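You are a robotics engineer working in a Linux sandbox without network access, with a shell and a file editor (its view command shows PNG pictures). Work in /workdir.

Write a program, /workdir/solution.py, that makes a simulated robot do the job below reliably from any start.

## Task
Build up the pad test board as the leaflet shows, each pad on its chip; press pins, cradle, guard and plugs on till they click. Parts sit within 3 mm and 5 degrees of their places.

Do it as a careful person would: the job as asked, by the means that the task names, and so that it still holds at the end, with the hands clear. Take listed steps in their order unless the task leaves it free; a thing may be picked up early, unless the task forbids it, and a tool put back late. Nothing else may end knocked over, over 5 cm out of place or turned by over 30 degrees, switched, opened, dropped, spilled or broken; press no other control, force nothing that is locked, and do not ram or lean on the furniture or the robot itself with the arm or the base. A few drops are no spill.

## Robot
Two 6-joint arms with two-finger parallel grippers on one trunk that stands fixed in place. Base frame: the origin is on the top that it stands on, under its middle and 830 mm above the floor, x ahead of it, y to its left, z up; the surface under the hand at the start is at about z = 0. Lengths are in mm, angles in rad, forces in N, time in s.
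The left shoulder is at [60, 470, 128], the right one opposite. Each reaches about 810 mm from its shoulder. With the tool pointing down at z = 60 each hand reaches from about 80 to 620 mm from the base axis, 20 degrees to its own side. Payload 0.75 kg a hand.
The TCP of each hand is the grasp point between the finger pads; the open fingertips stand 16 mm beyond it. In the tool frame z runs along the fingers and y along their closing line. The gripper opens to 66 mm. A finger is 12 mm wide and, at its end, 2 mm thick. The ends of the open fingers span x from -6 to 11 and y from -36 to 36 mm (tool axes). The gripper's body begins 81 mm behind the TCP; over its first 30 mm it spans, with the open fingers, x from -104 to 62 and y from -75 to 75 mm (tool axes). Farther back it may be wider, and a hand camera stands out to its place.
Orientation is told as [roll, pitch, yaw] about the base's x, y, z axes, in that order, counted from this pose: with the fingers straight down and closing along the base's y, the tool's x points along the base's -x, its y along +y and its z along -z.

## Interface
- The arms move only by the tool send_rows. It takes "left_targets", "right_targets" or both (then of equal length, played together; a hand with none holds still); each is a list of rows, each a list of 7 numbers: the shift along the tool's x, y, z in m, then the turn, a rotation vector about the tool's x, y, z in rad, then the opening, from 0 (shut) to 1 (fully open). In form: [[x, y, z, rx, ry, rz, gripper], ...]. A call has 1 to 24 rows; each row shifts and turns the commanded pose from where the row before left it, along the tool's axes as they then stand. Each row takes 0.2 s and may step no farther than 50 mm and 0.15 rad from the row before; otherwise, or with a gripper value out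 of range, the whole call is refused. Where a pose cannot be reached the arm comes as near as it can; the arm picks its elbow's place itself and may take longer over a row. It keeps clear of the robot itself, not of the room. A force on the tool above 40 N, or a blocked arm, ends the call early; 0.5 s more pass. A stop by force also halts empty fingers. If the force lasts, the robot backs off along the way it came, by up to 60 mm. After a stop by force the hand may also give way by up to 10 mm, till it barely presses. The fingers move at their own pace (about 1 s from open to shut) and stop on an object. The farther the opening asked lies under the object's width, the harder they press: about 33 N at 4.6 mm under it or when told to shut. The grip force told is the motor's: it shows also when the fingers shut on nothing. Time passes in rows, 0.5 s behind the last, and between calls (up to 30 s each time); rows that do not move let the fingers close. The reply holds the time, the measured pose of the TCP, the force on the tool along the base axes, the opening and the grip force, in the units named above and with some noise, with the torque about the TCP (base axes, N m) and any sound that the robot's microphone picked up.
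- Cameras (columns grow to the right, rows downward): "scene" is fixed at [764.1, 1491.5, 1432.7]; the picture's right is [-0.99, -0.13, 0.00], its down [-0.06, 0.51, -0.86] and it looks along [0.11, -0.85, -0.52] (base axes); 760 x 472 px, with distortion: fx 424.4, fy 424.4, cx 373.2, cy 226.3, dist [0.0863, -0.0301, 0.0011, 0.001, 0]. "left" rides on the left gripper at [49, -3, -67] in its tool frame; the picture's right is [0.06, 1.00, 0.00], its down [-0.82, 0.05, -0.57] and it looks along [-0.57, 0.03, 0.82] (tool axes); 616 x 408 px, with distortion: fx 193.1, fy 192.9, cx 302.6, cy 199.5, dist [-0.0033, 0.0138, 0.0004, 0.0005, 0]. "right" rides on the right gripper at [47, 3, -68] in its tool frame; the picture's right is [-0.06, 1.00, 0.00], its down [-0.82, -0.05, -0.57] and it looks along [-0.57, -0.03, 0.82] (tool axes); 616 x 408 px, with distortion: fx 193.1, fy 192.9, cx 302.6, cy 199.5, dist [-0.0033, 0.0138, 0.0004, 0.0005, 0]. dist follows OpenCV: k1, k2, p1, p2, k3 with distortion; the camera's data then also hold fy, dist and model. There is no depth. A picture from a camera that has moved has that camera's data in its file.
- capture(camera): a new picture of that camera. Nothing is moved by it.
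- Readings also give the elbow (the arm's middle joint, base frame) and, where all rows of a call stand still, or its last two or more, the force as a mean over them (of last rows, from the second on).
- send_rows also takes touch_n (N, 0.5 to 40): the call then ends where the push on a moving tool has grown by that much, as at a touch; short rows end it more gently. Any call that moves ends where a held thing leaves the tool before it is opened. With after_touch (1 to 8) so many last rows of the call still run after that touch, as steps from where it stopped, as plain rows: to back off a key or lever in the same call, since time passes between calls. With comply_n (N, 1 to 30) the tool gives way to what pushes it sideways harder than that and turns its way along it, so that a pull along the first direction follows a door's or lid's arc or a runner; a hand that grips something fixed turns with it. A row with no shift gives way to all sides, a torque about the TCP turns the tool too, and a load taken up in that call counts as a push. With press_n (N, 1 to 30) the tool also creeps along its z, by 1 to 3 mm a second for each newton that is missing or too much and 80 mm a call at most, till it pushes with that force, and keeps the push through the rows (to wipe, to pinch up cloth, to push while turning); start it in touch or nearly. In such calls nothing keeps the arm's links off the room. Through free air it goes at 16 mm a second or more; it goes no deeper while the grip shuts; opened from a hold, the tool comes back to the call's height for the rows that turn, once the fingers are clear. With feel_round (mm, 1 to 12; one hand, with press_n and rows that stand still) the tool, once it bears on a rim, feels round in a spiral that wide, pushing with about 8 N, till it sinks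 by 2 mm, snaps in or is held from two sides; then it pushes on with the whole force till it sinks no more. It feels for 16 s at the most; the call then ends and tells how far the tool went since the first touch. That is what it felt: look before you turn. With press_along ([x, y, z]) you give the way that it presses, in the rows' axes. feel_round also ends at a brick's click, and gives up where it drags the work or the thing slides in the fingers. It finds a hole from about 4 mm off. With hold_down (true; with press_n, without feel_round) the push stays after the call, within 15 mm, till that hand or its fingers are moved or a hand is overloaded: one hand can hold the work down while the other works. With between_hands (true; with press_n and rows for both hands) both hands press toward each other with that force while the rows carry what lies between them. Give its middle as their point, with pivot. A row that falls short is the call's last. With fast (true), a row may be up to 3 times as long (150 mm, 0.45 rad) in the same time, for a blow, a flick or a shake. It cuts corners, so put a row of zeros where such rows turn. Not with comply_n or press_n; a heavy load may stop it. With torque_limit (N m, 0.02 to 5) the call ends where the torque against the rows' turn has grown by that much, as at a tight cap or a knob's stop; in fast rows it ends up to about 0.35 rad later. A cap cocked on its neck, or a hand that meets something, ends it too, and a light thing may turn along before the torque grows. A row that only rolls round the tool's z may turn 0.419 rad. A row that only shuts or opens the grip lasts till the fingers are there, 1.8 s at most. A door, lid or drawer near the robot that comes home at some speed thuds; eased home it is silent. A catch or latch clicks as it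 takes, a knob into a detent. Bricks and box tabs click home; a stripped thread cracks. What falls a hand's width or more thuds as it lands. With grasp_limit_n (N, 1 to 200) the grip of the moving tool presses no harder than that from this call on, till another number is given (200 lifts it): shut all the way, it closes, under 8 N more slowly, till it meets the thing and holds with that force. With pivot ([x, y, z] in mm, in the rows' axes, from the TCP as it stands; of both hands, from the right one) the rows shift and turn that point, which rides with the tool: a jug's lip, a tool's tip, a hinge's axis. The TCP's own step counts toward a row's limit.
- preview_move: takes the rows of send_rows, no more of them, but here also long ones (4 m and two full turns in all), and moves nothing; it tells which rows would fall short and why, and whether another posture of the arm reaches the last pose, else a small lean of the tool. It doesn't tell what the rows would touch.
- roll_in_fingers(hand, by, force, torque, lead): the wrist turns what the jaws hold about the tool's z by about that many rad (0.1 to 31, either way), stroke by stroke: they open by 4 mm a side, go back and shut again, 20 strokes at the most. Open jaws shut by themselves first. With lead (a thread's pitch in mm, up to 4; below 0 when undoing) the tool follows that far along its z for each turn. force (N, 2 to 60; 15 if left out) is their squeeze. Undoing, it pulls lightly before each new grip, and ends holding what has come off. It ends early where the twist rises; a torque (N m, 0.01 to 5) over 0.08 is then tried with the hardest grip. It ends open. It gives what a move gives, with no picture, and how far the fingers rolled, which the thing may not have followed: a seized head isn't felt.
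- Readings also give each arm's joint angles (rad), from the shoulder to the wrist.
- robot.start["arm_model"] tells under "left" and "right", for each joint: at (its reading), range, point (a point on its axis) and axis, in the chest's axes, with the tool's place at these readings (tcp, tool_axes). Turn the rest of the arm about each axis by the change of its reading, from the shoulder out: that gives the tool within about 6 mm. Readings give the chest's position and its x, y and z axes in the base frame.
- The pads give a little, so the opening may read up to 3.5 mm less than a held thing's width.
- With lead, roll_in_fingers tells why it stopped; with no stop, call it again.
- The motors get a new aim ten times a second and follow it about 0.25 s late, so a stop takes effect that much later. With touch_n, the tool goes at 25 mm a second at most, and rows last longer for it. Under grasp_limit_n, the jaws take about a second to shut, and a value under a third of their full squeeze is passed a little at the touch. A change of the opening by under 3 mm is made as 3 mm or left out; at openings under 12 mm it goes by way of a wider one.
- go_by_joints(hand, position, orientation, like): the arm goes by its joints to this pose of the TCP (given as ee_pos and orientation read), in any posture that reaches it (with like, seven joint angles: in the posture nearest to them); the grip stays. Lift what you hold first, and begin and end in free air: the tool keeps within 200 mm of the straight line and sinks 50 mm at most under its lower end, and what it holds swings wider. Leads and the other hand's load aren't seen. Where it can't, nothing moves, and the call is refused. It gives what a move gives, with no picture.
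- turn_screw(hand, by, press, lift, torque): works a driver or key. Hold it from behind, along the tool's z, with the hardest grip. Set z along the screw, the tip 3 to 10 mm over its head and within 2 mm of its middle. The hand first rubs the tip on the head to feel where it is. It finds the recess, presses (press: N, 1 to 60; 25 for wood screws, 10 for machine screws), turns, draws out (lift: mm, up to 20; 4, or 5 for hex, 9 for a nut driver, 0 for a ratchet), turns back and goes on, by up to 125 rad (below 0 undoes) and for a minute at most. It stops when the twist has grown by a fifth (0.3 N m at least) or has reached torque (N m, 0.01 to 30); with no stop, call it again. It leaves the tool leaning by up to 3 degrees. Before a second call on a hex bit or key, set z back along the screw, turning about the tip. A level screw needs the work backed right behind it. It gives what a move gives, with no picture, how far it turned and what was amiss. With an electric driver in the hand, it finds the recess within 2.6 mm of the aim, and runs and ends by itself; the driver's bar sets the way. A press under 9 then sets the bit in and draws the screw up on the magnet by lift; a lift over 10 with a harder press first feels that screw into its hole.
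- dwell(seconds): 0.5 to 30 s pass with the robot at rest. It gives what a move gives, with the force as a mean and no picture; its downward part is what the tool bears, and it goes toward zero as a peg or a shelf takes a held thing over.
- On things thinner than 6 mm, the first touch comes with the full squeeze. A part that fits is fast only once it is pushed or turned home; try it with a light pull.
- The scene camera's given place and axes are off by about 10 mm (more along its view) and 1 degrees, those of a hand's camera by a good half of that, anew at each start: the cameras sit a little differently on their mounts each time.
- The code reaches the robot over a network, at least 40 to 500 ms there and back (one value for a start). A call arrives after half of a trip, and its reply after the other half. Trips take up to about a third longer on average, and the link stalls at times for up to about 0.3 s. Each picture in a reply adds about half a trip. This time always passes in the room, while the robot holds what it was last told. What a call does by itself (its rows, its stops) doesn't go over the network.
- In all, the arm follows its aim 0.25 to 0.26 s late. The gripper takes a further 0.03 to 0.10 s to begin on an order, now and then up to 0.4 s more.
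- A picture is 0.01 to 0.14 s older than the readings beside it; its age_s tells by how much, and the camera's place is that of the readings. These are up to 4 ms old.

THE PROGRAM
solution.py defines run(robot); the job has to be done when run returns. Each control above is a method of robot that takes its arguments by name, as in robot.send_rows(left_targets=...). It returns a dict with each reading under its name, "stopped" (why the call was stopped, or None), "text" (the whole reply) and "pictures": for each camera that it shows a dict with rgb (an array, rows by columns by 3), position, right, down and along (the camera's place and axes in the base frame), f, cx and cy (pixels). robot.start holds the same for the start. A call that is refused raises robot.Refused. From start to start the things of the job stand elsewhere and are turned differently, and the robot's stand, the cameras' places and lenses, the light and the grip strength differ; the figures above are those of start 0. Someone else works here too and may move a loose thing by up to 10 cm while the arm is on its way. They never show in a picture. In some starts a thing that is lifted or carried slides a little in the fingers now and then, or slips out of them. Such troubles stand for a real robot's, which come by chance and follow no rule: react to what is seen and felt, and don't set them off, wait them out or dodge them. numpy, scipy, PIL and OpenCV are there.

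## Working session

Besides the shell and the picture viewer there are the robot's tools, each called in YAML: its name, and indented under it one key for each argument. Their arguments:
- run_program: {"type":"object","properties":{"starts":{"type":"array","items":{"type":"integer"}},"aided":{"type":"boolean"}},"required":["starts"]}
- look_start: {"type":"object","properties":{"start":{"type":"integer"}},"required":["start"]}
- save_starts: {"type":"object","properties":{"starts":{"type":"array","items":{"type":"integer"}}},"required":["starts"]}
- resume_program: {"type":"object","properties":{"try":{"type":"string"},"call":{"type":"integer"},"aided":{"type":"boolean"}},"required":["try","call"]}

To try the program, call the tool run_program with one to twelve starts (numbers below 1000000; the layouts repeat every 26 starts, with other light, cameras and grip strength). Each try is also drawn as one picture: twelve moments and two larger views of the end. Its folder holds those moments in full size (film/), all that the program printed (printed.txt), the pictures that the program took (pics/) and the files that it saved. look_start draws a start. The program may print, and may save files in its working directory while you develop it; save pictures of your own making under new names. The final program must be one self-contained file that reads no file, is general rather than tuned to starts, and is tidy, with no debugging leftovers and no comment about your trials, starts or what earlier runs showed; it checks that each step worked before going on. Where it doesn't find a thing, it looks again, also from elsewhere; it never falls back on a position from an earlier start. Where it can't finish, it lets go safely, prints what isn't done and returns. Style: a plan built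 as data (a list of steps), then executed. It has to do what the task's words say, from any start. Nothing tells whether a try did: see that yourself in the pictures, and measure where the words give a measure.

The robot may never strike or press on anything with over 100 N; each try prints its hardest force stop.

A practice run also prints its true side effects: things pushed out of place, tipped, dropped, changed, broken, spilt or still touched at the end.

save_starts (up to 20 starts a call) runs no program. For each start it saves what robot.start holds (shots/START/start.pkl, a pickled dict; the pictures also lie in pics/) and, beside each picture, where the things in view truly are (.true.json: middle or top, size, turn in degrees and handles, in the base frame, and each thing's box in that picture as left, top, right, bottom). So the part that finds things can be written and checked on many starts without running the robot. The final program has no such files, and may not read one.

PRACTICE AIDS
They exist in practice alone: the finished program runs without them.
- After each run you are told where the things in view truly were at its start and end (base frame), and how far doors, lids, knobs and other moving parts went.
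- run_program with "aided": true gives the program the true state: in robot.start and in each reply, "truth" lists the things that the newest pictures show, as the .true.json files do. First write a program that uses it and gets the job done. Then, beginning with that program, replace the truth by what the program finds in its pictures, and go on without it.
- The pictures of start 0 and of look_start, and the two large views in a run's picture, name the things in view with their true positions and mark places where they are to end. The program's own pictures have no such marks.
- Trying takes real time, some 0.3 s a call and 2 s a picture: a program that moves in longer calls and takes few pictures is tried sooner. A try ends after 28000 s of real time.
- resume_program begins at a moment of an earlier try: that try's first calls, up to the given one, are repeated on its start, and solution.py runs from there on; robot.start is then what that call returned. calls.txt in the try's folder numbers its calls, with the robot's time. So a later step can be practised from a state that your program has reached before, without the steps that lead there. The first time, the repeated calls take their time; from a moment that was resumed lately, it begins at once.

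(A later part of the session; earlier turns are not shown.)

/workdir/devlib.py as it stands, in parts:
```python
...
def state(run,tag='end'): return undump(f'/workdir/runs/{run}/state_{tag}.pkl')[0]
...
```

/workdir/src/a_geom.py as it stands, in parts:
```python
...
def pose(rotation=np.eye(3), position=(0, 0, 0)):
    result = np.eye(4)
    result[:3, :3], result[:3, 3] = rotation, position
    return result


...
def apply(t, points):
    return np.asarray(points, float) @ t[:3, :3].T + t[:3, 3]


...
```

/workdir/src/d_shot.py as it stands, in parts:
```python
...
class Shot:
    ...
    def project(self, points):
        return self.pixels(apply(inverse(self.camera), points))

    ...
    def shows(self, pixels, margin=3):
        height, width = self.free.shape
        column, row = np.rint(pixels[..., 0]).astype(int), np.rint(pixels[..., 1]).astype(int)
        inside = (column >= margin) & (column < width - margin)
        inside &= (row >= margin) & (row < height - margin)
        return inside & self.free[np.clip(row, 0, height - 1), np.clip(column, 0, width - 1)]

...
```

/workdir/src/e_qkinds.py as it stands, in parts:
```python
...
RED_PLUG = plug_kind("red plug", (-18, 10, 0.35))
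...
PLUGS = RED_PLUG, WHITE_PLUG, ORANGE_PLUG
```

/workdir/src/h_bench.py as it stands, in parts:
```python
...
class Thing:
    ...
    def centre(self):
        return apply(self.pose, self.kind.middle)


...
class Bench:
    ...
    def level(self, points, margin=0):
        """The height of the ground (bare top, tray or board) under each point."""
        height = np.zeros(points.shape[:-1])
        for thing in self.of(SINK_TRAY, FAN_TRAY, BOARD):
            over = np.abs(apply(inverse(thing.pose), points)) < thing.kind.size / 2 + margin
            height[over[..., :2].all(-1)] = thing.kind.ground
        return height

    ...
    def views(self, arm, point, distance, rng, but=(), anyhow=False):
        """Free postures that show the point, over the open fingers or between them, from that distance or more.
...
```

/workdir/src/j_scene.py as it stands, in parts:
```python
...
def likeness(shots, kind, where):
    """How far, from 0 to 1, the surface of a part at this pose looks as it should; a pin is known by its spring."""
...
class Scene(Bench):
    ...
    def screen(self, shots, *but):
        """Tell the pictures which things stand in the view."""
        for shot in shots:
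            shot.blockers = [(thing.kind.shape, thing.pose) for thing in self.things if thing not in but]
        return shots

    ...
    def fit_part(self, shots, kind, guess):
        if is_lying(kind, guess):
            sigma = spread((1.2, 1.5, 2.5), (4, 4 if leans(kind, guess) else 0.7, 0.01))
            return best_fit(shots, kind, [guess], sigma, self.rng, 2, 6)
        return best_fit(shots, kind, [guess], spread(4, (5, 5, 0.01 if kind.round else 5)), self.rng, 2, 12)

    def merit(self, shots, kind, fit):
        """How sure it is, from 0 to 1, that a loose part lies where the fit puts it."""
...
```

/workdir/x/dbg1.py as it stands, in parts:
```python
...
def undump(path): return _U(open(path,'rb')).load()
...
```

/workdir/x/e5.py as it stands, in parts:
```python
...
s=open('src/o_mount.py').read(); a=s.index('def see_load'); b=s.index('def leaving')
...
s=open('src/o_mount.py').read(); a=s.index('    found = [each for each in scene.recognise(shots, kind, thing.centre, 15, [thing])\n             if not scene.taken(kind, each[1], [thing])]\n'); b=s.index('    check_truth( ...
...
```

```bash
cd /workdir && cat vv.py; python vv.py 063_start2625 1393 1399 1408 1419 1434 1442 2>&1 | tail -3; cat src/j_scene.py
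```

```text
from devlib import *
# usage: vv.py run call [call...]  -> v/vv.png   (raw and fitted crops)
V=undump(glob.glob(f'runs/{sys.argv[1]}/views.pkl')[0]); T=[]
for call,kind,where,shots in V:
    if str(call) in sys.argv[2:]:
        for s in shots[-int(os.environ.get('N',1)):]:
            c=s.project(apply(where,kind.middle)); d=norm(s.camera[:3,3]-apply(where,kind.middle)); h=int(np.clip(max(kind.size)*float(os.environ.get('Z',.8))*193/d+10,30,200))
            box=(int(np.clip(c[0]-h,0,616-2*h)),int(np.clip(c[1]-h,0,408-2*h))); box=(*box,box[0]+2*h,box[1]+2*h)
            s.blockers=[]; s.rgb=(255*(s.rgb/255)**float(os.environ.get('G',1))).astype(np.uint8)
            T.append(np.vstack([cv2.resize(zoom(s.rgb,box,4,0),(330,330)),cv2.resize(draw(s,[(kind.shape,where)],330/(2*h) ,box),(330,330))]))
cv2.imwrite('v/vv.png',np.hstack(T)[...,::-1])


# ---------------------------------------------------------------- finding things

WORKSPACE, SURROUNDINGS = [(-80, -620), (900, 620)], [(-250, -780), (920, 780)]


def paper_share(shots, where):
    """How much of the leaflet's sheet, if it stood there, is brighter than most of each picture."""
    spots = lattice((-190, 190, 7), (0.1, 0.9, 5))
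    spots = apply(where, np.c_[spots[:, 0], 153 * spots[:, 1] - 96, 262 * spots[:, 1] + 2])
    bright = []
    for shot in shots:
        pixels = shot.project(spots)
        values = shot.colours(pixels).mean(1)[shot.shows(pixels)]
        bright.extend(values > np.median(shot.smooth[::8, ::8].mean(2)[shot.free[::8, ::8]]))
    return np.mean(bright or 0)


def paint_seen(shots, kind, where):
    """How well the pictures show a part's paint at each group of its spots, and at none of its foils.

    The foils of a plug lie around it, and count only where they are seen past it."""
    def levels(groups, past):
        for points in groups:
            values = []
            for shot in shots:
                eye, pixels = apply(inverse(where), shot.camera[:3, 3]), shot.project(apply(where, points))
                seen = shot.shows(pixels) & ~(past & kind.shape.hides(eye, 2 * points - eye, -1))
                values.extend(colour_match(kind.paint, shot.colours(pixels)[None])[0][seen])
            yield from [np.mean(values)] if values else []

    if not kind.paint:
        return 1.0
    spots, foils = list(levels(kind.spots, False)), list(levels(kind.foils, kind in PLUGS))
    return min(spots) - max(foils, default=0) if spots and (foils or not kind.foils) else 0.0


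def ripple(shots, where, low, high):
    """How much the pictures' brightness changes along a stretch of a rod, on a log scale."""
    heights = np.arange(low, high, 0.6)
    points = apply(where, lattice((-1.5, 1.5, 2), (-1.5, 1.5, 2), (heights[0], heights[-1], len(heights))))
    changes = [np.abs(np.gradient(np.log(shot.colours(pixels).mean(1) + 8).reshape(4, -1), axis=1)).mean()
               for shot in shots for pixels in [shot.project(points)] if shot.shows(pixels).all()]
    return np.log(np.mean(changes or 0.02) + 0.005)


def likeness(shots, kind, where):
    """How far, from 0 to 1, the surface of a part at this pose looks as it should; a pin is known by its spring."""
    if kind is not PIN:
        return ramp(paint_seen(shots, kind, where), -0.3 if kind in PLUGS else -0.2, 0.5 if kind in PLUGS else 0.33)
    if where[2, 2] > 0.9:
        return 0.85
    coil = ripple(shots, where, 18.5, 28.5) - 0.5 * ripple(shots, where, 32.5, 39.5)
    return ramp(coil + 0.7 * np.clip(paint_seen(shots, kind, where), -1, 1), -2.5, -0.3)


class Scene(Bench):
    """The bench, and what the pictures tell about the things on it."""

    def __init__(self, arms):
        super().__init__(arms, [Thing(POST, np.eye(4))] + [Thing(FOOT, shift(*arm.told.stand[:2, 3])) for arm in arms])
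        self.rng = np.random.default_rng(0)
        self.board, self.assembly, self.mounted = None, copy.copy(BOARD), []
        self.leaflet_home, self.last_seen, self.overview = None, None, []
        self.handled, self.misses, self.examined, self.rigour, self.unsure = {}, [], [], 1.0, False

    def loose(self, kind):
        return [thing for thing in self.of(kind) if thing not in self.mounted]

    def taken(self, kind, where, but=()):
        """Whether a known part is in the way of one at this pose; large parts may sit over mounted ones."""
        return any(gaps(thing.kind.solids, thing.pose, apply(where, kind.head)[None, None], np.zeros(1))[0] < 1
                   for thing in self.things if thing.kind.holds and thing not in but
                   and (kind.round or thing.kind is kind or thing not in self.mounted))

    def on_board(self, kind, where):
        return self.level(apply(where, kind.head), 3 if kind.round else -6) == BOARD.ground

    def likely_places(self, kind):
        """The poses of rods that stand in their rack, and the seat that a part of this kind was on its way to."""
        trays = self.of(SINK_TRAY if kind is PIN else FAN_TRAY) if kind.round else []
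        seats = [self.board.pose @ self.handled[kind]] if kind in self.handled else []
        return [tray.pose @ shift(*hole) for tray in trays for hole in tray.kind.holes] + seats

    def place_board(self, where):
        self.board.pose = where
        for thing in self.mounted:
            thing.pose = where @ thing.seat

    def add_mounted(self, thing, seat):
        thing.seat, kind, whole = seat, thing.kind, self.assembly
        self.mounted.append(thing)
        self.handled.pop(kind)
        self.examined, self.rigour = [], 1.0
        self.place_board(self.board.pose)
        whole.shape = whole.shape.joined(kind.shape, seat[:3, 3])
        whole.sketch = whole.sketch.joined(kind.sketch, seat[:3, 3])

    def screen(self, shots, *but):
        """Tell the pictures which things stand in the view."""
        for shot in shots:
            shot.blockers = [(thing.kind.shape, thing.pose) for thing in self.things if thing not in but]
        return shots

    def find_board(self, shots):
        """Find the board in pictures whose cameras are only roughly known; True if both arms saw it."""
        board = Thing(BOARD, None)
        sightings = [sight(shot, board, guesses, 14, self.rng) for shot in shots if (guesses := green_patches(shot))]
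        sightings = [each for each in sightings if each]
        if not sightings:
            return False
        poses = np.array([shot.camera @ seen for shot, _, seen, _ in sightings])
        agree = (norm(poses[:, None, :2, 3] - poses[:, :2, 3], axis=2) < 130) & (poses[:, :2, 0] @ poses[:, :2, 0].T > 0.8)
        board.pose = poses[agree.sum(1).argmax()]
        sightings = [each for each, good in zip(sightings, agree[agree.sum(1).argmax()]) if good]
        self.things = [thing for thing in self.things if thing is not self.board] + [board]
        self.board = board
        adjust(self.arms, sightings)
        return len({shot.arm for shot, _, _, _ in sightings}) == len(self.arms)

    def calibrate(self, shots, doubts):
        """Refine the arms' models on the board and the trays, which lie within doubt mm of where they seem."""
        for doubt in doubts:
            for shot in shots:
                shot.refresh()
            sightings = [sight(self.screen([shot], thing)[0], thing, [thing.pose], doubt, self.rng)
                         for thing in self.of(BOARD, SINK_TRAY, FAN_TRAY) for shot in shots
                         if self.share_seen(shot, thing) > 0.4]
            if any(sightings):
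                adjust(self.arms, [each for each in sightings if each])
                self.place_board(self.board.pose)
        for shot in shots:
            shot.refresh()

    def share_seen(self, shot, thing):
        """How much of a thing's outline the picture shows from near enough."""
        line = shot.camera[:3, 3] - thing.centre
        if norm(line) > 650 or line[2] < 0.45 * norm(line):
            return 0
        whole = thing.kind.sketch.outline(apply(inverse(thing.pose), shot.camera[:3, 3]))[0]
        return len(self.screen([shot], thing)[0].outline(thing.kind.sketch, thing.pose)[0]) / len(whole)

    def find_furniture(self, shots):
        """Find the leaflet, the trays and the signs."""
        self.things = self.of(POST, FOOT, BOARD)
        self.pick_out(shots, PlanView(shots, *SURROUNDINGS, 5, self), LEAFLET, 14)
        close = PlanView(shots, *WORKSPACE, 3.5, self)
        for kind in (SINK_TRAY, FAN_TRAY):
            self.pick_out(shots, close, kind, 4)
        self.note_signs(PlanView(shots, *SURROUNDINGS, 5, self))

    def note_signs(self, plan):
        """Add the signs that stand on the bare top, clear of all that is known."""
        for score, where in plan.suggest(SIGN, self.things, 2, 150):
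            middle = apply(where, lattice((-50, 50, 3), (0, 0, 1), (5, 5, 1)))
            if score > 0.25 and not self.level(middle, 20).any() and all(
                    gaps(thing.kind.solids, thing.pose, middle[None], np.zeros(3))[0] > 20 for thing in self.things):
                self.things.append(Thing(SIGN, where))

    def pick_out(self, shots, plan, kind, count):
        """Add the likeliest of the places for a large thing that stands on the top."""
        sigma, candidates = spread((15, 12, 0.01), (0.01, 0.01, 3)), []
        self.screen(shots)
        for score, where in plan.suggest(kind, (), count, 30):
            if all(norm(where[:2, 3] - thing.pose[:2, 3]) > 130 for thing in self.things):
                for slide in (0, -25, 25):
                    fit = fit_shape(shots, kind.sketch, where @ shift(slide), sigma, (10, 7, 5, 3))
                    paper = paper_share(shots, fit.pose) - 0.7 if kind is LEAFLET else 0
                    candidates.append((fit.score * min(1, fit.count / 100) + score + paper / 2, fit.pose))
        score, where = max(candidates, key=lambda pair: pair[0], default=(0, None))
        if score > 0.55:
            self.things.append(Thing(kind, where))

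    def find_again(self, shots, thing):
        """Note where a tray or the board has been moved to; False if the pictures don't show it."""
        kind, old = self.assembly if thing is self.board else thing.kind, flat(*thing.pose[:2, 3], 0, heading(thing.pose))
        plan = PlanView(shots, old[:2, 3] - 290, old[:2, 3] + 290, 3, Bench(self.arms, self.of(LEAFLET, SIGN)))
        guesses = [where for _, where in plan.suggest(thing.kind, (), 8, 25, 80) if where[:2, 0] @ old[:2, 0] > 0.3]
        sigma, fits = spread((10, 10, 0.01), (0.01, 0.01, 3)), []
        for shot in shots:
            shot.blockers = [(other.kind.shape, other.pose) for other in self.of(LEAFLET, SIGN)]
        for guess in [old] + guesses:
            near = [shot for shot in shots if norm(shot.camera[:3, 3] - guess[:3, 3]) < 520] or shots
            fits.append(fit_shape(near, kind.sketch, guess, sigma, (10, 7, 5, 3, 2)))
        fit = max(fits, key=lambda each: each.score * min(1, each.count / 150))
        note("again", kind.name, np.array([each.score for each in fits]), fit.count, to_twist(inverse(old) @ fit.pose) / spread(1, 1))  #D
        if fit.score < 0.35 or fit.count < 100:
            return False
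        thing.pose = flat(*fit.pose[:2, 3], 0, heading(fit.pose))
        self.place_board(self.board.pose)
        return True

    def see_trays(self, shots):
        """Note where close pictures put the trays; False if one isn't where it was."""
        for tray in self.of(SINK_TRAY, FAN_TRAY):
            if near := [shot for shot in self.screen(shots, tray) if norm(shot.camera[:2, 3] - tray.centre[:2]) < 230]:
                fit = fit_shape(near, tray.kind.shape, tray.pose, spread((2, 2, 0.01), (0.01, 0.01, 0.6)), (5, 3, 2, 1.5))
                if fit.count > 100 and fit.score < 0.3:
                    return False
                if fit.count > 100 and fit.score > 0.55:
                    tray.pose = fit.pose
        return True

    def fit_part(self, shots, kind, guess):
        if is_lying(kind, guess):
            sigma = spread((1.2, 1.5, 2.5), (4, 4 if leans(kind, guess) else 0.7, 0.01))
            return best_fit(shots, kind, [guess], sigma, self.rng, 2, 6)
        return best_fit(shots, kind, [guess], spread(4, (5, 5, 0.01 if kind.round else 5)), self.rng, 2, 12)

    def merit(self, shots, kind, fit):
        """How sure it is, from 0 to 1, that a loose part lies where the fit puts it."""
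        points = apply(fit.pose, kind.skin)
        afloat = abs((points[:, 2] - self.level(points)).min()) - 4 * kind.rise
        afloat *= not any(gaps(thing.kind.solids, thing.pose, points[None], 0 * points[:, 0])[0] < 3 for thing in self.mounted)
        framed = max(shot.shows(shot.project(points)).mean() for shot in shots)
        head = apply(fit.pose, kind.head)
        trust = 0.8 ** sum(norm((head - miss)[:2]) < 8 for miss in self.misses) * 0.9 ** leans(kind, fit.pose)
        trust *= 0.75 * (kind in self.handled) if self.on_board(kind, fit.pose) else 1
        return (trust * fit.score * min(1, fit.count / 30) * ramp(afloat, 30, 5) * ramp(framed, 0.4, 0.85)
                * likeness(shots, kind, fit.pose))

    def recognise(self, shots, kind, around, reach, but=()):
        """The merits and poses, best first, of the parts of a kind that close pictures show around a place."""
        others = [thing for thing in self.things if thing not in but]
        half = reach + max(kind.size) / 2 + 8
        plan = PlanView(self.screen(shots, *but), around[:2] - half, around[:2] + half, 1 + max(kind.size) / 120, self)
        found = plan.suggest(kind, others, 3 - kind.round, 9, 15, kind.rests[kind.round:])
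        if kind.round:
            lying = [each for each in lying_rods(self, shots, kind, around, reach + 14) if not self.taken(kind, each[1], but)]
            found += distinct([each for each in lying if each[0] > 0.55 * lying[0][0]], [np.zeros(3), kind.head], 5, 7)
        guesses = [where for _, where in found]
        guesses += [where for where in self.likely_places(kind) if norm(where[:2, 3] - around[:2]) < half]
        guesses += [thing.pose for thing in but]
        fits = [self.fit_part(shots, kind, guess) for guess in guesses]
        return distinct([(self.merit(shots, kind, fit), fit.pose) for fit in fits], [kind.head], 0.8 * kind.width, 4)
```

View /workdir/v/vv.png

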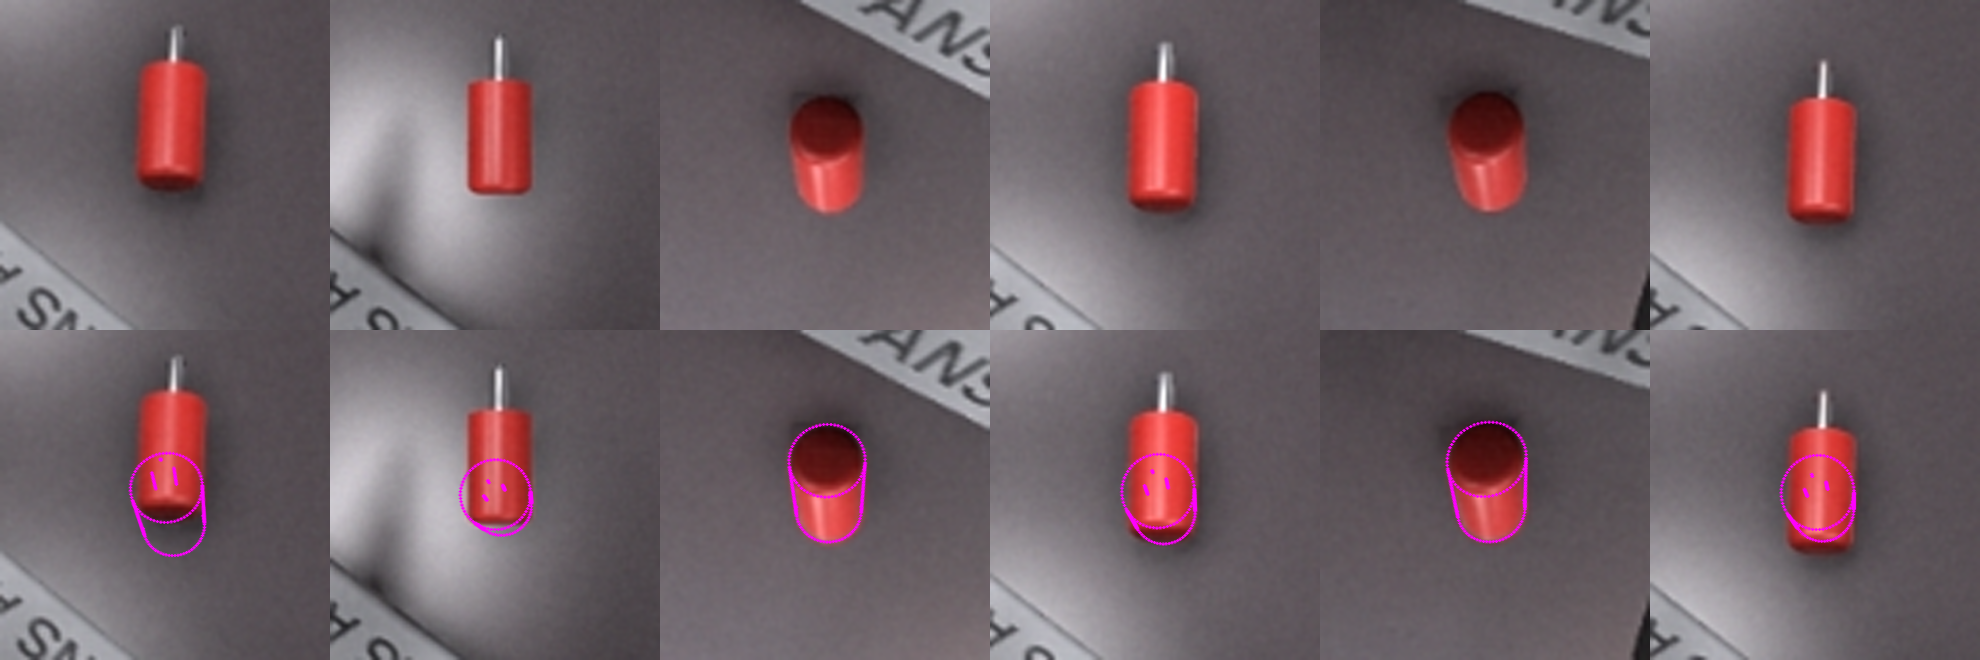

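```bash
cd /workdir && cat src/i_rods.py devlib.py | cut -c1-200; cat > p12.py <<'E'
from devlib import *
run='063_start2625'; sc=state(run,'15')
V=undump(f'runs/{run}/views.pkl')
print([ (t.kind.name,t.centre.round()) for t in sc.things if t.kind in PLUGS or t.kind.name.endswith('plug')])
for call,kind,where,shots in V:
    if call in (1385,1393,1399,1408,1419,1434,1442,1536,1542):
        print(call,kind.name,apply(where,kind.head).round(1),where[:3,2].round(2),len(shots),[s.camera[:3,3].round() for s in shots])
E
python p12.py
```

```text
# ---------------------------------------------------------------- lying rods

def is_lying(kind, where):
    return kind.round and abs(where[2, 2]) < 0.92


def leans(kind, where):
    return is_lying(kind, where) and abs(where[2, 2] - kind.rests[0][2, 2]) > 0.06


def radii(kind, heights):
    """A rod's radius at each of these heights."""
    low, high = kind.solids[:, 0], kind.solids[:, 1]
    heights = np.array(heights)[:, None]
    return ((heights >= low[:, 2]) * (heights <= high[:, 2]) * high[:, 0]).max(1)


def settled(bench, kind, ways):
    """The tips and axes of rods that have sunk onto the ground, be it level or stepped.

    Each way holds x and y of the rod's centre of weight, its heading, and by how much the ground may lie higher
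    and farther along the rod than it is thought to."""
    heights, balance = np.r_[0:kind.size[2]:3, kind.size[2]], 0.63 * kind.size[2]
    places, level = ways[:, :3] * (1, 1, 0), np.c_[np.cos(ways[:, 2]), np.sin(ways[:, 2]), 0 * ways[:, 2]]
    floor = bench.level(places[:, None] + level[:, None] * (heights - balance + ways[:, 4:])[..., None])
    floor, slopes = floor + radii(kind, heights), np.arange(-0.6, 0.45, 0.04)
    rises = np.array([(floor - (heights - balance) * slope).max(1) for slope in slopes])
    slope = slopes[rises.argmin(0), None]
    axes = level * np.sqrt(1 - slope ** 2) + slope * UP
    return places + np.outer(rises.min(0) + ways[:, 3], UP) - balance * axes, axes


class RodView:
    """A picture, made ready for trying very many poses of a rod that lies around a place."""

    def __init__(self, shot, kind, around):
        self.shot, self.kind, self.scale = shot, kind, shot.focal[0] / norm(shot.camera[:3, 3] - around)
        edges = edge_field(shot.smooth, 0.03) * shot.free[..., None]
        self.edges = cv2.GaussianBlur(np.float32(edges), (0, 0), 0.4 + 0.4 * self.scale)
        self.paint = colour_match(kind.paint, shot.smooth)

    def marks(self, tips, axes):
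        """How well each rod's flanks, its paint and, of a pin, the coils of its spring show."""
        def sample(image, heights, aside):
            return shot.sample(image, tip + np.c_[heights] * run + self.scale * np.c_[aside] * normal).mean(1)

        def lengthwise(heights, aside):
            return (sample(self.edges, heights, aside) * doubled[:, 0]).sum(1)

        kind, shot = self.kind, self.shot
        tip, top = (shot.project(tips + height * axes)[:, None] for height in (0, kind.size[2]))
        run = (top - tip) / kind.size[2]
        normal = unit(run[..., ::-1] * (-1, 1))
        doubled = np.stack([normal[..., 0] ** 2 - normal[..., 1] ** 2, 2 * normal.prod(2)], -1)
        edges = [np.maximum(lengthwise(np.array(heights), side * radii(kind, heights)), 0) + 0.1
                 for heights in kind.flanks for side in (-1, 1)]
        if kind is PIN:
            edges += 2 * [np.maximum(-lengthwise(np.arange(19, 30, 2), 0), 0) + 0.15]
        spots, foils = ([sample(self.paint, group[:, 2], group[:, 1]) for group in groups]
                        for groups in (kind.spots, kind.foils))
        return np.prod(edges, 0) ** 0.25 * (0.3 + ramp(np.min(spots, 0) - np.sort(foils, 0)[-2:].mean(0), -0.3, 0.6))


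def lying_rods(bench, shots, kind, around, reach):
    """The scores and poses of the rods that would best explain the pictures within reach of a place."""
    views, rng = [RodView(shot, kind, around) for shot in shots], bench.rng
    bounds = np.array((reach, reach, np.pi, 1.5, 5))
    ways = rng.uniform(-bounds, bounds, (int(min(24000, 3000 + 10 * reach ** 2)), 5)) + (*around[:2], 0, 0.3, 0)
    for share in (1, 0.4, 0):
        tips, axes = settled(bench, kind, ways)
        scores = sum(view.marks(tips, axes) for view in views)
        order = np.argsort(-scores)[:2000]
        cells = np.floor(np.c_[ways[order, :3], axes[order, 2]] / (5, 5, 0.4, 0.12))
        best = order[np.sort(np.unique(cells, axis=0, return_index=True)[1])[:100]]
        ways = np.tile(ways[best], (40, 1))
        ways[len(best):] += rng.normal(size=ways[len(best):].shape) * share * (1.5, 1.5, 0.1, 1, 2)
        ways[:, 3:] = np.clip(ways[:, 3:], (-3, -6), (3, 6))
    return [(scores[k], along(tips[k], axes[k])) for k in best[:50]]
import os; os.environ["OPENBLAS_NUM_THREADS"]="1"
import glob,os
_src=open('/workdir/x/dbg0.py').read()+'RESUME=None;QUIET=0\n'+''.join(open(f).read() for f in sorted(glob.glob('/workdir/src/*.py')))+open('/workdir/x/dbg1.py').read()
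exec(compile(_src,'SRC','exec'))
import pickle
from dev import zoom,save,pics,camT
def draw(shot,items,sc=3,box=None,grid=0):
    px=[shot.project(apply(w,shot.outline(s,w)[0])) for s,w in items]
    if box is None:
        a=np.vstack(px); 
        if len(a)==0: a=np.array([[0,0],[616,408]])
        box=(max(0,int(a[:,0].min())-15),max(0,int(a[:,1].min())-15),min(616,int(a[:,0].max())+15),min(408,int(a[:,1].max())+15))
    o=zoom(shot.rgb,box,sc,grid)
    for p in px:
        for u,v in p: cv2.circle(o,(int(((u-box[0]+.5)*sc-.5)*8),int(((v-box[1]+.5)*sc-.5)*8)),8,(255,0,255),-1,cv2.LINE_AA,3)
    return o
def fit_params(make,par,free,views,reaches=(4,3,2,1.5,1.5),sigma=None,verbose=True):
    """views: list of [shot,pose]; joint fit of params and per-view poses"""
    par=dict(par)
    for reach in reaches:
        base=make(par); alts=[make({**par,k:par[k]+1e-3}) for k in free]
        J=[];O=[];W=[]; n=len(free)+6*len(views)
        for i,(shot,w) in enumerate(views):
            tc=inverse(shot.camera)@w; eye=inverse(tc)[:3,3]
            pts,tan=base.edges(eye); ok=~base.hides(eye,pts)&shot.shows(shot.pixels(apply(tc,pts)))
            px,nr=shot.normals(tc,pts[ok],tan[ok]); off,st=shot.crossings(px,nr,reach)
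            j=np.zeros((ok.sum(),n))
            for k,a in enumerate(alts):
                q=a.edges(eye)[0]
                if len(q)!=len(pts): continue
                j[:,k]=((shot.pixels(apply(tc,q[ok]))-px)*nr).sum(1)/1e-3
            for k,s in enumerate(np.eye(6)*1e-4): j[:,len(free)+6*i+k]=((shot.pixels(apply(tc@from_twist(s),pts[ok]))-px)*nr).sum(1)/1e-4
            J.append(j);O.append(off);W.append(np.clip((st-.015)/.05,0,1))
        J=np.vstack(J);O=np.concatenate(O);W=np.concatenate(W); x=np.zeros(n)
        D=np.diag(np.r_[np.ones(len(free))*.3,np.tile(1/np.square(spread(30,10) if sigma is None else sigma),len(views))])
        for s in(1,.6,.4,.3,.3):
            w=W/(1+((O-J@x)/max(s*reach,.5))**2)**2; H=J.T@(J*w[:,None])+D; x=np.linalg.solve(H,J.T@(w*O))
        for k,name in enumerate(free): par[name]+=x[k]
        for i,v in enumerate(views): v[1]=v[1]@from_twist(x[len(free)+6*i:][:6])
    sd=np.sqrt(np.diag(np.linalg.inv(H)))*.5
    if verbose: print(' '.join(f'{k}={par[k]:.2f}({sd[i]:.2f})' for i,k in enumerate(free)), 'score',(W*np.exp(-.5*((O-J@x)/.7)**2)).mean())
    return par
def unpack(d):
    s=Shot.__new__(Shot); s.__dict__.update(d); s.packed=np.uint16(np.rint(256*cv2.GaussianBlur(s.rgb.astype(np.float32),(0,0),.6))); s.blockers=[]; return s
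def crop(s,P,half,size=300,gamma=.6,upright=True):
    """virtual camera aimed at P, upright"""
    C=s.camera[:3,3]; z=unit(np.array(P)-C); x=unit(np.cross(z,UP)); y=np.cross(z,x); g=np.linspace(-half,half,size)
    X=np.array(P)+g[None,:,None]*x+g[:,None,None]*y
    o=cv2.remap(s.rgb,s.project(X).astype(np.float32),None,cv2.INTER_CUBIC)
    return (255*(o/255.)**gamma).astype(np.uint8)
np.set_printoptions(linewidth=200,suppress=True,precision=2)
class _R: pass
def load(run,calibrated=True):
    d=pickle.load(open(glob.glob(f'/workdir/runs/{run}/data.pkl')[-1],'rb')); r=_R(); r.start=d['start']
    arms={h:Arm(r,h) for h in('left','right')}
    for a,(l,lens,lf) in zip(arms.values(),d['cal']):
        a.lens_fit=lf; a.lens=lf[0]
        if calibrated: a.link.__dict__.update(l); a.lens=lens
    shots=[]
    for l in d['log']:
        a=arms[l['hand']]; a.opening=l['opening']; p=dict(l['picture']); p['rgb']=cv2.imdecode(p['rgb'],1)
        a.q=l['q']; s=Shot(p,a); s.tag=l['tag']; s.at=l.get('at'); s.truth=l['truth']; shots.append(s)
    d['truth']=[t for t in d['truth'] if 'size' in t]; d['arms']=list(arms.values()); d['shots']=shots; d['robot']=r
    return d
def true(d,name): return [t for t in d['truth'] if t['name']==name]
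def ortho(s,W,z,half,res=1,grid=20):
    g=np.arange(-half,half,res); X=np.stack([*np.meshgrid(g,-g),np.full((len(g),)*2,z)],-1); px=s.project(apply(W,X))
    o=cv2.remap(s.rgb,px.astype(np.float32),None,cv2.INTER_CUBIC); o[~s.shows(px,0)]//=3
    if grid:
        for v in np.arange(-(half//grid)*grid,half,grid):
            p=int((v+half)/res); cv2.line(o,(p,0),(p,6),(255,255,0)); cv2.line(o,(0,p),(6,p),(255,255,0))
            if v%(2*grid)==0: cv2.putText(o,str(int(v)),(p-10,18),0,.35,(255,255,0)); cv2.putText(o,str(int(-v)),(8,p+4),0,.35,(255,255,0))
    return o
ALL=[os.path.basename(os.path.dirname(f)) for f in sorted(glob.glob('/workdir/runs/01[89]_*/data.pkl'),key=lambda f:int(f.split('start')[1].split('/')[0]))]
KINDS={k.name:k for k in list(globals().values()) if isinstance(k,Kind)}
def scene(r):
    d=load(r); things,cal=pickle.load(open('/workdir/v/big.pkl','rb'))[r]; sc=Scene(d['arms'])
    for a,(l,lens,lf) in zip(sc.arms,cal): a.link.__dict__.update(l); a.lens=lens; a.q=np.array([-0.09,-0.22,1.48,0,1.78,-0.35])
    for s in d['shots']: s.refresh()
    sc.things+=[Thing(KINDS[n],w) for n,w in things if n!='camera post']; sc.board=sc.of(BOARD)[0]; return d,sc
import json
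def state(run,tag='end'): return undump(f'/workdir/runs/{run}/state_{tag}.pkl')[0]
def run_pics(run): return sorted(glob.glob(f'/workdir/runs/{run}/pics/*_[lr]*.png'),key=lambda f:int(os.path.basename(f).split('_')[0]))
def pic_shot(sc,f,opening=66):
    p=json.load(open(f[:-3]+'json')); p['rgb']=cv2.imread(f)[...,::-1]; a=sc.arms['right' in os.path.basename(f)]; a.opening=opening
    a.q=a.told.solve(camera_pose(p)@inverse(a.mount))[0]; return Shot(p,a)
def why(sc,th,where=None,opening=None,n=3):
    k=th.kind; where=th.pose if where is None else where; lying=k.round and abs(where[2,2])<.95
    tools=upright(k,where)@(k.turns[::12] if lying else k.turns)@np.array([h.pose for h in k.holds])[:,None]
    names=['ground','robot']+[t.kind.name for t in sc.things if t is not th]
    for arm in sc.arms:
        q,r=arm.link.solve(tools); ok=within_reach(q,r)&(tools[...,2,2]<-.45); idx=np.argwhere(ok)
        if not len(idx): print('  ',arm.name,'out of reach',r.min().round()); continue
        room=sc.room(arm,q[ok],opening or k.width+6,[th]); room[:,0]+=2.5
        for i in np.argsort(-room.min(1))[:n]:
            print('  ',arm.name,'hold',idx[i],'lean',int(np.degrees(np.arccos(-tools[tuple(idx[i])][2,2]))),[(names[j],round(float(room[i,j]),1)) for j in np.argsort(room[i])[:3]])
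def planmap(sc,extra=(),pts=(),s=0.55):
    img=np.full((int(1300*s),int(1100*s),3),255,np.uint8); P=lambda p:np.rint(np.c_[(p[:,0]+150)*s,(650-p[:,1])*s]).astype(np.int32)
    for t in list(sc.things)+list(extra):
        B=list(t.kind.solids)+([np.array([-t.kind.size/2,t.kind.size/2])] if 'tray' in t.kind.name else [])
        for b in B: cv2.polylines(img,[cv2.convexHull(P(apply(t.pose,lattice(*((a,c,2) for a,c in b.T)))))],True,(255,0,0) if t in extra else (0,0,0))
    for p in pts: cv2.circle(img,tuple(P(np.array([p]))[0].tolist()),1,(0,160,0),-1)
    return img
def file_at(run,call):
    caps=[i+1 for i,l in enumerate([l for l in open(f'/workdir/runs/{run}/calls.txt') if l[0].isdigit() or l.strip()[:1].isdigit()]) if 'capture' in l]
    F=[f for f in run_pics(run) if not os.path.basename(f).startswith('000')]
    return F[max(sum(c<=call for c in caps)-1,0)]
[('orange plug', array([656., 162.,  14.])), ('white plug', array([622., 379.,   7.]))]
1385 red plug [647.2 103.8   7.8] [-1.    0.09 -0.02] 2 [array([528., 137.,  73.]), array([527.,  95.,  77.])]
1393 red plug [642.8 103.7   4. ] [-0.02 -0.13 -0.99] 2 [array([603., 158., 138.]), array([598., 114., 138.])]
1399 red plug [646.4 103.9   4.1] [-0.04 -0.05 -1.  ] 2 [array([624., 106., 118.]), array([638., 104., 138.])]
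1408 red plug [650.4 103.5   7.2] [-0.99  0.11  0.02] 2 [array([534., 170.,  61.]), array([525., 126.,  67.])]
1419 red plug [648.4 103.7   4.2] [ 0.12 -0.13 -0.98] 2 [array([610., 159., 140.]), array([606., 116., 139.])]
1434 red plug [650.  103.7   7.7] [-0.99  0.11  0.03] 2 [array([545., 161.,  71.]), array([526., 121.,  69.])]
1442 red plug [650.4 103.6   8.3] [ 0.14 -0.13 -0.98] 2 [array([615., 157., 141.]), array([610., 116., 141.])]
1536 red plug [649.5 103.8   7.8] [-0.99  0.11 -0.  ] 2 [array([613., 158., 141.]), array([607., 115., 140.])]
1542 red plug [647.9 103.8  10.9] [ 0.12 -0.04 -0.99] 2 [array([629., 125., 123.]), array([625., 102., 118.])]
```

```bash
cd /workdir && cat x/dbg0.py x/dbg1.py | cut -c1-220; cat > p12.py <<'E'
from devlib import *
run='063_start2625'; sc=state(run,'15')
V=undump(f'runs/{run}/views.pkl'); kind=RED_PLUG
good=[w for c,k,w,s in V if c==1434][0]
for call,k,where,shots in V:
    if call in (1393,1399,1419,1442,1536,1542):
        sc.screen(shots)
        for name,g in (('good',good),('taken',where)):
            fit=sc.fit_part(shots,kind,g); pts=apply(fit.pose,kind.skin)
            print(call,name,apply(fit.pose,kind.head).round(1),fit.pose[:3,2].round(2),'score %.2f count %d merit %.2f like %.2f'%(fit.score,fit.count,sc.merit(shots,kind,fit),likeness(shots,kind,fit.pose)),'afloat',(pts[:,2]-sc.level(pts)).min().round(1),[shot.shows(shot.project(pts)).mean().round(2) for shot in shots])
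E
python p12.py; cat src/d_shot.py
```

```text
import pickle,time,sys,os,traceback
import numpy as np
np.set_printoptions(linewidth=200,suppress=True,precision=2)
class DBG: calls=0; now=0; truth={}; last=None; scene=None; views=[]
def _f(v):
    if isinstance(v,(float,np.floating)): return f'{v:.2f}'
    if isinstance(v,np.ndarray): return '['+' '.join(f'{x:.2f}'.rstrip('0').rstrip('.') if abs(x)<10 else f'{x:.0f}' for x in v.ravel())+']'
    return str(v)
def note(*a): print(f'  #{DBG.calls}',*map(_f,a),flush=True)
def heard(arm,reply):
    for l in reply['text'].split('\n'):
        if l.startswith('heard') or 'out of reach' in l: note('TEXT',arm.name,l[:120])
    if reply.get('stopped'): note('STOPPED',arm.name,str(reply['stopped'])[:140],arm.force)
TN={'heat sink':'heat sink','cradle':'fan cradle','guard':'fan guard','fan':'cooling fan','pin':'push pin','pad':'gap pad','plug':'sensor plug'}
def check_truth(thing):
    n=thing.kind.name; n=TN.get(n) or TN[n.split()[-1]]; T=[np.array(t['centre']) for t in DBG.truth.get(n,[])]
    if T:
        e=min((thing.centre-t for t in T),key=np.linalg.norm); note('  truth',thing.kind.name,thing.centre,'err',e,'tilt',int(np.degrees(np.arccos(thing.pose[2,2].clip(-1,1)))),'!!!' if np.linalg.norm(e)>8 else '')
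def keep(shots,kind,where,prior=None):
    DBG.views.append((DBG.calls,kind,where,[Kept(s,prior) for s in shots])); del DBG.views[:-150]
def trace(arm,*a):
    with open('trace.txt','a') as f: print(f'#{DBG.calls}',*map(_f,a),file=f)


class Spy:
    def __init__(s,robot): s.__dict__['r']=robot
    def __getattr__(s,k):
        f=getattr(s.r,k)
        if k in('start','Refused'): return f
        def g(**a):
            r=f(**a); DBG.calls+=1; DBG.last=r; DBG.now=r.get('time',DBG.now)
            for t in r.get('truth') or []:
                if 'size' in t: DBG.truth[t['name']]=[u for u in DBG.truth.get(t['name'],[]) if norm(np.subtract(u['centre'],t['centre']))>6]+[t]
            return r
        return g
def _shot_state(s):
    d=dict(s.__dict__); d['rgb']=cv2.imencode('.png',d['rgb'])[1]; d.pop('packed'); d['free']=np.packbits(d['free'],1); d['blockers']=[]; return d
def _shot_load(s,d):
    s.__dict__.update(d); s.rgb=cv2.imdecode(d['rgb'],1); s.free=np.unpackbits(d['free'],1).astype(bool); s.packed=np.uint16(np.rint(256*cv2.GaussianBlur(s.rgb.astype(np.float32),(0,0),.6)))
def _shot_copy(s):
    c=Shot.__new__(Shot); c.__dict__.update(s.__dict__); return c
class Kept:
    def __init__(s,shot,prior): s.d=_shot_state(shot); s.d['prior']=prior
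    def __reduce__(s): return copyreg._reconstructor,(Shot,object,None),s.d
import copyreg,resource
Shot.__copy__=_shot_copy; Shot.__getstate__=_shot_state; Shot.__setstate__=_shot_load
_G=globals()
class _P(pickle.Pickler):
    def persistent_id(s,o):
        if isinstance(o,Spy): return 'robot'
        if isinstance(o,Kind):
            for k,v in _G.items():
                if v is o: return k
        if isinstance(o,type) and _G.get(o.__name__) is o and o.__module__==Arm.__module__: return o.__name__
class _U(pickle.Unpickler):
    robot=None
    def persistent_load(s,k): return _U.robot if k=='robot' else _G[k]
def dump(obj,path):
    with open(path,'wb') as f: _P(f,2).dump(obj)
def undump(path): return _U(open(path,'rb')).load()
def snapshot(scene,tag):
    o=scene.overview; scene.overview=[]
    for a in scene.arms: a.reply={k:v for k,v in a.reply.items() if k!='pictures'}
    dump((scene,DBG.calls),f'state_{tag}.pkl'); scene.overview=o
_carry_out=carry_out
def carry_out(scene,step):
    DBG.scene=scene; k=[i for i,s in enumerate(PLAN+TIDYING) if s is step]
    if k: snapshot(scene,k[0])
    t=time.time(); c=time.process_time(); print(f'== {k} {step.what} call {DBG.calls} t={DBG.now:.0f}',flush=True); ok=_carry_out(scene,step); note('ok' if ok else 'FAILED',f'{time.time()-t:.0f}s cpu {time.process_time()
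_run=run
def run(robot):
    spy=_U.robot=Spy(robot); print({k:v for k,v in os.environ.items() if 'THREAD' in k},cv2.getNumThreads())
    try:
        if RESUME and robot.start['time']>0:
            for name,step,steps in RESUME:
                f=f'/workdir/runs/{name}/state_{step}.pkl'; scene,DBG.calls=undump(f if os.path.exists(f) else f'/workdir/runs/{name}/state_end.pkl')
                if all(norm(np.subtract(a.reply[a.name+'_ee_pos'],robot.start[a.name+'_ee_pos']))<8 for a in scene.arms): break
            else: raise Exception('no matching state')
            for a in scene.arms: a.__dict__={**dict(strain=np.zeros(6),aim=a.q+sag(a.q),failures=[]),**a.__dict__}
            scene.__dict__={**Scene(scene.arms).__dict__,**scene.__dict__}
            if isinstance(scene.handled,set): scene.handled={}
            scene.assembly.__dict__={**BOARD.__dict__,**scene.assembly.__dict__}
            for k in steps:
                if not carry_out(scene,(PLAN+TIDYING)[k]): break
        else: _run(spy)
    except Exception: print(traceback.format_exc()[-900:])
    finally:
        if DBG.scene: snapshot(DBG.scene,'end')
        if DBG.views: dump(DBG.views,'views.pkl')
    if QUIET: print("-"*1990)
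1393 good [649.4 103.7   7.3] [-1.   0.1  0. ] score 0.43 count 381 merit 0.43 like 1.00 afloat 0.9 [np.float64(0.98), np.float64(1.0)]
1393 taken [643.1 104.1   5.1] [ 0.1  -0.12 -0.99] score 0.41 count 363 merit 0.41 like 1.00 afloat -4.2 [np.float64(0.89), np.float64(1.0)]
1399 good [650.1 103.7   5.4] [-1.    0.09  0.02] score 0.35 count 398 merit 0.35 like 1.00 afloat -1.2 [np.float64(1.0), np.float64(1.0)]
1399 taken [649.  103.   -6.1] [ 0.13 -0.08 -0.99] score 0.36 count 384 merit 0.21 like 1.00 afloat -15.3 [np.float64(1.0), np.float64(1.0)]
1419 good [649.  103.9   8.2] [-0.99  0.1   0.03] score 0.42 count 388 merit 0.42 like 1.00 afloat 1.5 [np.float64(0.99), np.float64(1.0)]
1419 taken [650.1 102.8  -2.4] [ 0.36 -0.14 -0.92] score 0.38 count 393 merit 0.26 like 1.00 afloat -13.0 [np.float64(1.0), np.float64(1.0)]
1442 good [649.3 103.5   7.6] [-0.99  0.09  0.04] score 0.37 count 363 merit 0.37 like 1.00 afloat 0.7 [np.float64(0.93), np.float64(1.0)]
1442 taken [649.1 103.8   9.1] [ 0.24 -0.13 -0.96] score 0.34 count 376 merit 0.34 like 1.00 afloat -0.9 [np.float64(0.92), np.float64(1.0)]
1536 good [649.3 103.8   8. ] [-0.99  0.1   0.03] score 0.41 count 362 merit 0.41 like 1.00 afloat 1.3 [np.float64(0.93), np.float64(1.0)]
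1536 taken [649.5 103.7   7.7] [-0.99  0.1  -0.01] score 0.44 count 366 merit 0.44 like 1.00 afloat 1.4 [np.float64(0.93), np.float64(1.0)]
1542 good [649.9 103.4   7.1] [-1.    0.09  0.01] score 0.24 count 394 merit 0.24 like 1.00 afloat 0.6 [np.float64(1.0), np.float64(1.0)]
1542 taken [648.8 108.5  11.4] [ 0.1   0.12 -0.99] score 0.30 count 392 merit 0.11 like 0.38 afloat 2.1 [np.float64(1.0), np.float64(1.0)]


# ---------------------------------------------------------------- pictures

Fit = namedtuple("Fit", "pose score count information")
FINGER_RIM = np.array([(-18.1, 4.6, -30), (-1.4, 0, 16.4), (8.4, 0, 16.4), (8.4, 2, 16.4),
                       (13.6, 13.7, -10), (21, 24, -27)])


def camera_pose(picture):
    u, _, v = np.linalg.svd(np.array([picture["right"], picture["down"], picture["along"]]).T)
    return pose(u @ v, picture["position"])


class Shot:
    """One picture of a hand camera, with the arm's joint readings and opening at that moment."""

    def __init__(self, picture, arm):
        self.rgb = np.ascontiguousarray(picture["rgb"])  #D
        self.arm, self.q, self.opening = arm, arm.q, arm.opening
        self.focal = np.array([picture["f"], picture.get("fy", picture["f"])])
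        self.centre = np.array([picture["cx"], picture["cy"]])
        self.distortion = np.array(picture.get("dist", np.zeros(5)), float)
        self.packed = np.uint16(np.rint(256 * cv2.GaussianBlur(picture["rgb"].astype("f", "C"), (0, 0), 0.6)))
        self.blockers = []
        self.refresh()

    @property
    def smooth(self):
        return self.packed / np.float32(256)

    def colours(self, pixels):
        return self.sample(self.packed, pixels) / np.float32(256)

    def refresh(self):
        """Place the camera and mask the fingers, by what is now known about the arm."""
        self.tool = self.arm.link.forward(self.q)
        self.camera = self.tool @ self.arm.lens
        covered = np.zeros(self.packed.shape[:2], np.uint8)
        for side in (-1, 1):
            corners = (FINGER_RIM + (0, self.opening / 2, 0)) * (1, side, 1)
            rim = self.pixels(apply(inverse(self.arm.lens), corners))
            rim = np.vstack([rim[0] + 900 * unit(rim[0] - rim[1]), rim, rim[-1] + (900 * side, 0)])
            cv2.fillPoly(covered, [np.rint(np.vstack([rim, (900 * side, 2000)])).astype(np.int32)], 1)
        self.free = cv2.dilate(covered, np.ones((7, 7), np.uint8)) == 0

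    def seen_in(self, frame):
        """The same picture, with its camera's place told in another frame."""
        view = copy.copy(self)
        view.camera, view.blockers = inverse(frame) @ self.camera, []
        return view

    def pixels(self, points):
        """Where points given in the camera's frame show."""
        k1, k2, p1, p2 = self.distortion[:4]
        depth = np.maximum(points[..., 2], 1e-3)
        x, y = np.clip(points[..., 0] / depth, -3, 3), np.clip(points[..., 1] / depth, -3, 3)
        r2 = x * x + y * y
        gain = 1 + k1 * r2 + k2 * r2 * r2
        bent = np.stack([x * gain + 2 * p1 * x * y + p2 * (r2 + 2 * x * x),
                         y * gain + p1 * (r2 + 2 * y * y) + 2 * p2 * x * y], -1)
        return bent * self.focal + self.centre

    def project(self, points):
        return self.pixels(apply(inverse(self.camera), points))

    def rays(self, pixels):
        """The directions, in the camera's frame, in which pixels look."""
        pixels = np.asarray(pixels, float)
        rays = np.concatenate([(pixels - self.centre) / self.focal, pixels[..., :1] * 0 + 1], -1)
        for _ in range(12):
            rays[..., :2] += 0.8 * (pixels - self.pixels(rays)) / self.focal
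        return rays

    def shows(self, pixels, margin=3):
        height, width = self.free.shape
        column, row = np.rint(pixels[..., 0]).astype(int), np.rint(pixels[..., 1]).astype(int)
        inside = (column >= margin) & (column < width - margin)
        inside &= (row >= margin) & (row < height - margin)
        return inside & self.free[np.clip(row, 0, height - 1), np.clip(column, 0, width - 1)]

    @staticmethod
    def sample(image, pixels):
        grid = pixels.astype(np.float32).reshape(-1, pixels.shape[-2], 2)
        values = cv2.remap(image, grid, None, cv2.INTER_LINEAR, borderMode=cv2.BORDER_REPLICATE)
        return values.reshape(pixels.shape[:-1] + image.shape[2:])

    def outline(self, shape, where):
        """The edge points of a part at this pose that the picture can show, and their directions."""
        to_camera = inverse(self.camera) @ where
        points, tangents = shape.outline(inverse(to_camera)[:3, 3])
        seen = self.shows(self.pixels(apply(to_camera, points)))
        for other, place in self.blockers:
            back = inverse(place)
            seen &= ~other.hides(apply(back, self.camera[:3, 3]), apply(back @ where, points), -0.7)
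        return points[seen], tangents[seen]

    def profiles(self, shape, where, steps):
        """For each edge point that shows: its height on the part, how it moves across its edge
        with a twist of the part, and the picture's contrast at each of the steps across."""
        points, tangents = self.outline(shape, where)
        if len(points) < 3:
            return np.zeros(0), np.zeros((0, 6)), np.zeros((0, len(steps)))
        to_camera = inverse(self.camera) @ where
        pixels = self.pixels(apply(to_camera, points))
        moves = np.stack([self.pixels(apply(to_camera, points + 0.01 * axis)) - pixels for axis in np.eye(3)], 1) / 0.01
        along = unit(np.einsum("ni,nij->nj", tangents, moves))
        normals = along[:, ::-1] * (-1, 1)
        slope = np.einsum("nij,nj->ni", moves, normals)
        line = pixels[:, None] + normals[:, None] * (steps[0] - 1.75 + 0.5 * np.arange(len(steps) + 7))[:, None]
        colours = sum(self.colours(line + k * along[:, None]) for k in (-1, 0, 1)) / 3
        grey, change = colours.mean(2), colours[:, 5:-2] - colours[:, 2:-5]
        level = grey.mean(1, keepdims=True) if shape.waist else (grey[:, 3:-4] + grey[:, 4:-3]) / 2
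        return points[:, 2], np.c_[slope, np.cross(points, slope)], norm(change, axis=2) / 2.6 / (level + 25)


def gather(shots, shape, where, reach):
    """The edge profiles of a part in all the pictures, and the steps (pixels) at which they were taken."""
    steps = np.arange(-reach - 0.5, reach + 0.6, 0.5)
    return steps, *map(np.concatenate, zip(*(shot.profiles(shape or shot.only, where, steps) for shot in shots)))


def agreement(shape, heights, marks):
    """The mean of the marks (..., points), taken so that both halves of a waisted shape count."""
    if not (shape and shape.waist):
        return marks.mean(-1)
    halves = np.array([heights < shape.waist, heights >= shape.waist]).T
    return np.sqrt(np.prod((marks @ halves + 0.5) / (halves.sum(0) + 1), -1))


def seek(shots, shape, guess, sigma, rng, reach):
    """The pose, among very many around the guess, at which the shape's edges lie on most contrast."""
    steps, heights, slope, contrast = gather(shots, shape, guess, reach)
    if len(slope) < 8:
        return guess
    marks = np.pad(contrast / (contrast + 0.06), ((0, 0), (1, 1)))
    twists, centre = np.zeros((1, 6)), shape.points.mean(0)
    for share in (0.8, 0.3, 0.12):
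        jitter = rng.normal(size=(1200, 6)) * sigma * share
        jitter[:, :3] -= np.cross(jitter[:, 3:], centre)
        twists = np.vstack([twists, twists[rng.integers(len(twists), size=len(jitter))] + jitter])
        columns = np.clip(2 * (twists @ slope.T - steps[0]) + 1.5, 0, len(steps) + 1).astype(int)
        twists = twists[np.argsort(-agreement(shape, heights, marks[np.arange(len(slope)), columns]))[:25]]
    moved = from_twist(twists[0])
    moved[:3, 3] += centre + np.cross(twists[0, 3:], centre) - moved[:3, :3] @ centre
    return guess @ moved


def fit_shape(shots, shape, guess, sigma, reaches=(6, 4, 2.5, 1.5), start=None):
    """The pose near guess (sigma: how near, as a twist) where the shape's edges meet the pictures'."""
    where, prior = guess if start is None else start, np.eye(6)
    prior[:3, 3:] = np.cross(np.eye(3), shape.points.mean(0)).T if shape else 0
    prior = prior.T @ np.diag(1 / np.square(sigma)) @ prior
    for reach in reaches:
        steps, heights, slope, contrast = gather(shots, shape, where, reach)
        if not len(slope):
            return Fit(where, 0.0, 0, np.zeros((6, 6)))
        before, middle, after = contrast[:, :-2], contrast[:, 1:-1], contrast[:, 2:]
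        peaks = middle * (middle >= before) * (middle > after)
        nearness = np.exp(-0.7 * (steps[1:-1] / reach) ** 2)
        index = np.arange(len(peaks)), (np.minimum(peaks, 0.25) ** 0.7 * nearness).argmax(1)
        bend = np.maximum(2 * middle[index] - before[index] - after[index], 1e-9)
        offset = steps[1:-1][index[1]] + 0.25 * np.clip((after[index] - before[index]) / bend, -1, 1)
        clear = ramp(peaks[index], 0.015, 0.065)
        drift, step = to_twist(inverse(guess) @ where), np.zeros(6)
        for scale in (1.0, 0.6, 0.4, 0.3, 0.3):
            weight = clear / (1 + ((offset - slope @ step) / max(scale * reach, 0.6)) ** 2) ** 2
            information = slope.T @ (slope * weight[:, None])
            step = np.linalg.solve(information + prior, slope.T @ (weight * offset) - prior @ drift)
        where = where @ from_twist(step)
    marks = clear * np.exp(-0.5 * ((offset - slope @ step) / 0.7) ** 2)
    return Fit(where, float(agreement(shape, heights, marks)), len(marks), information)
```

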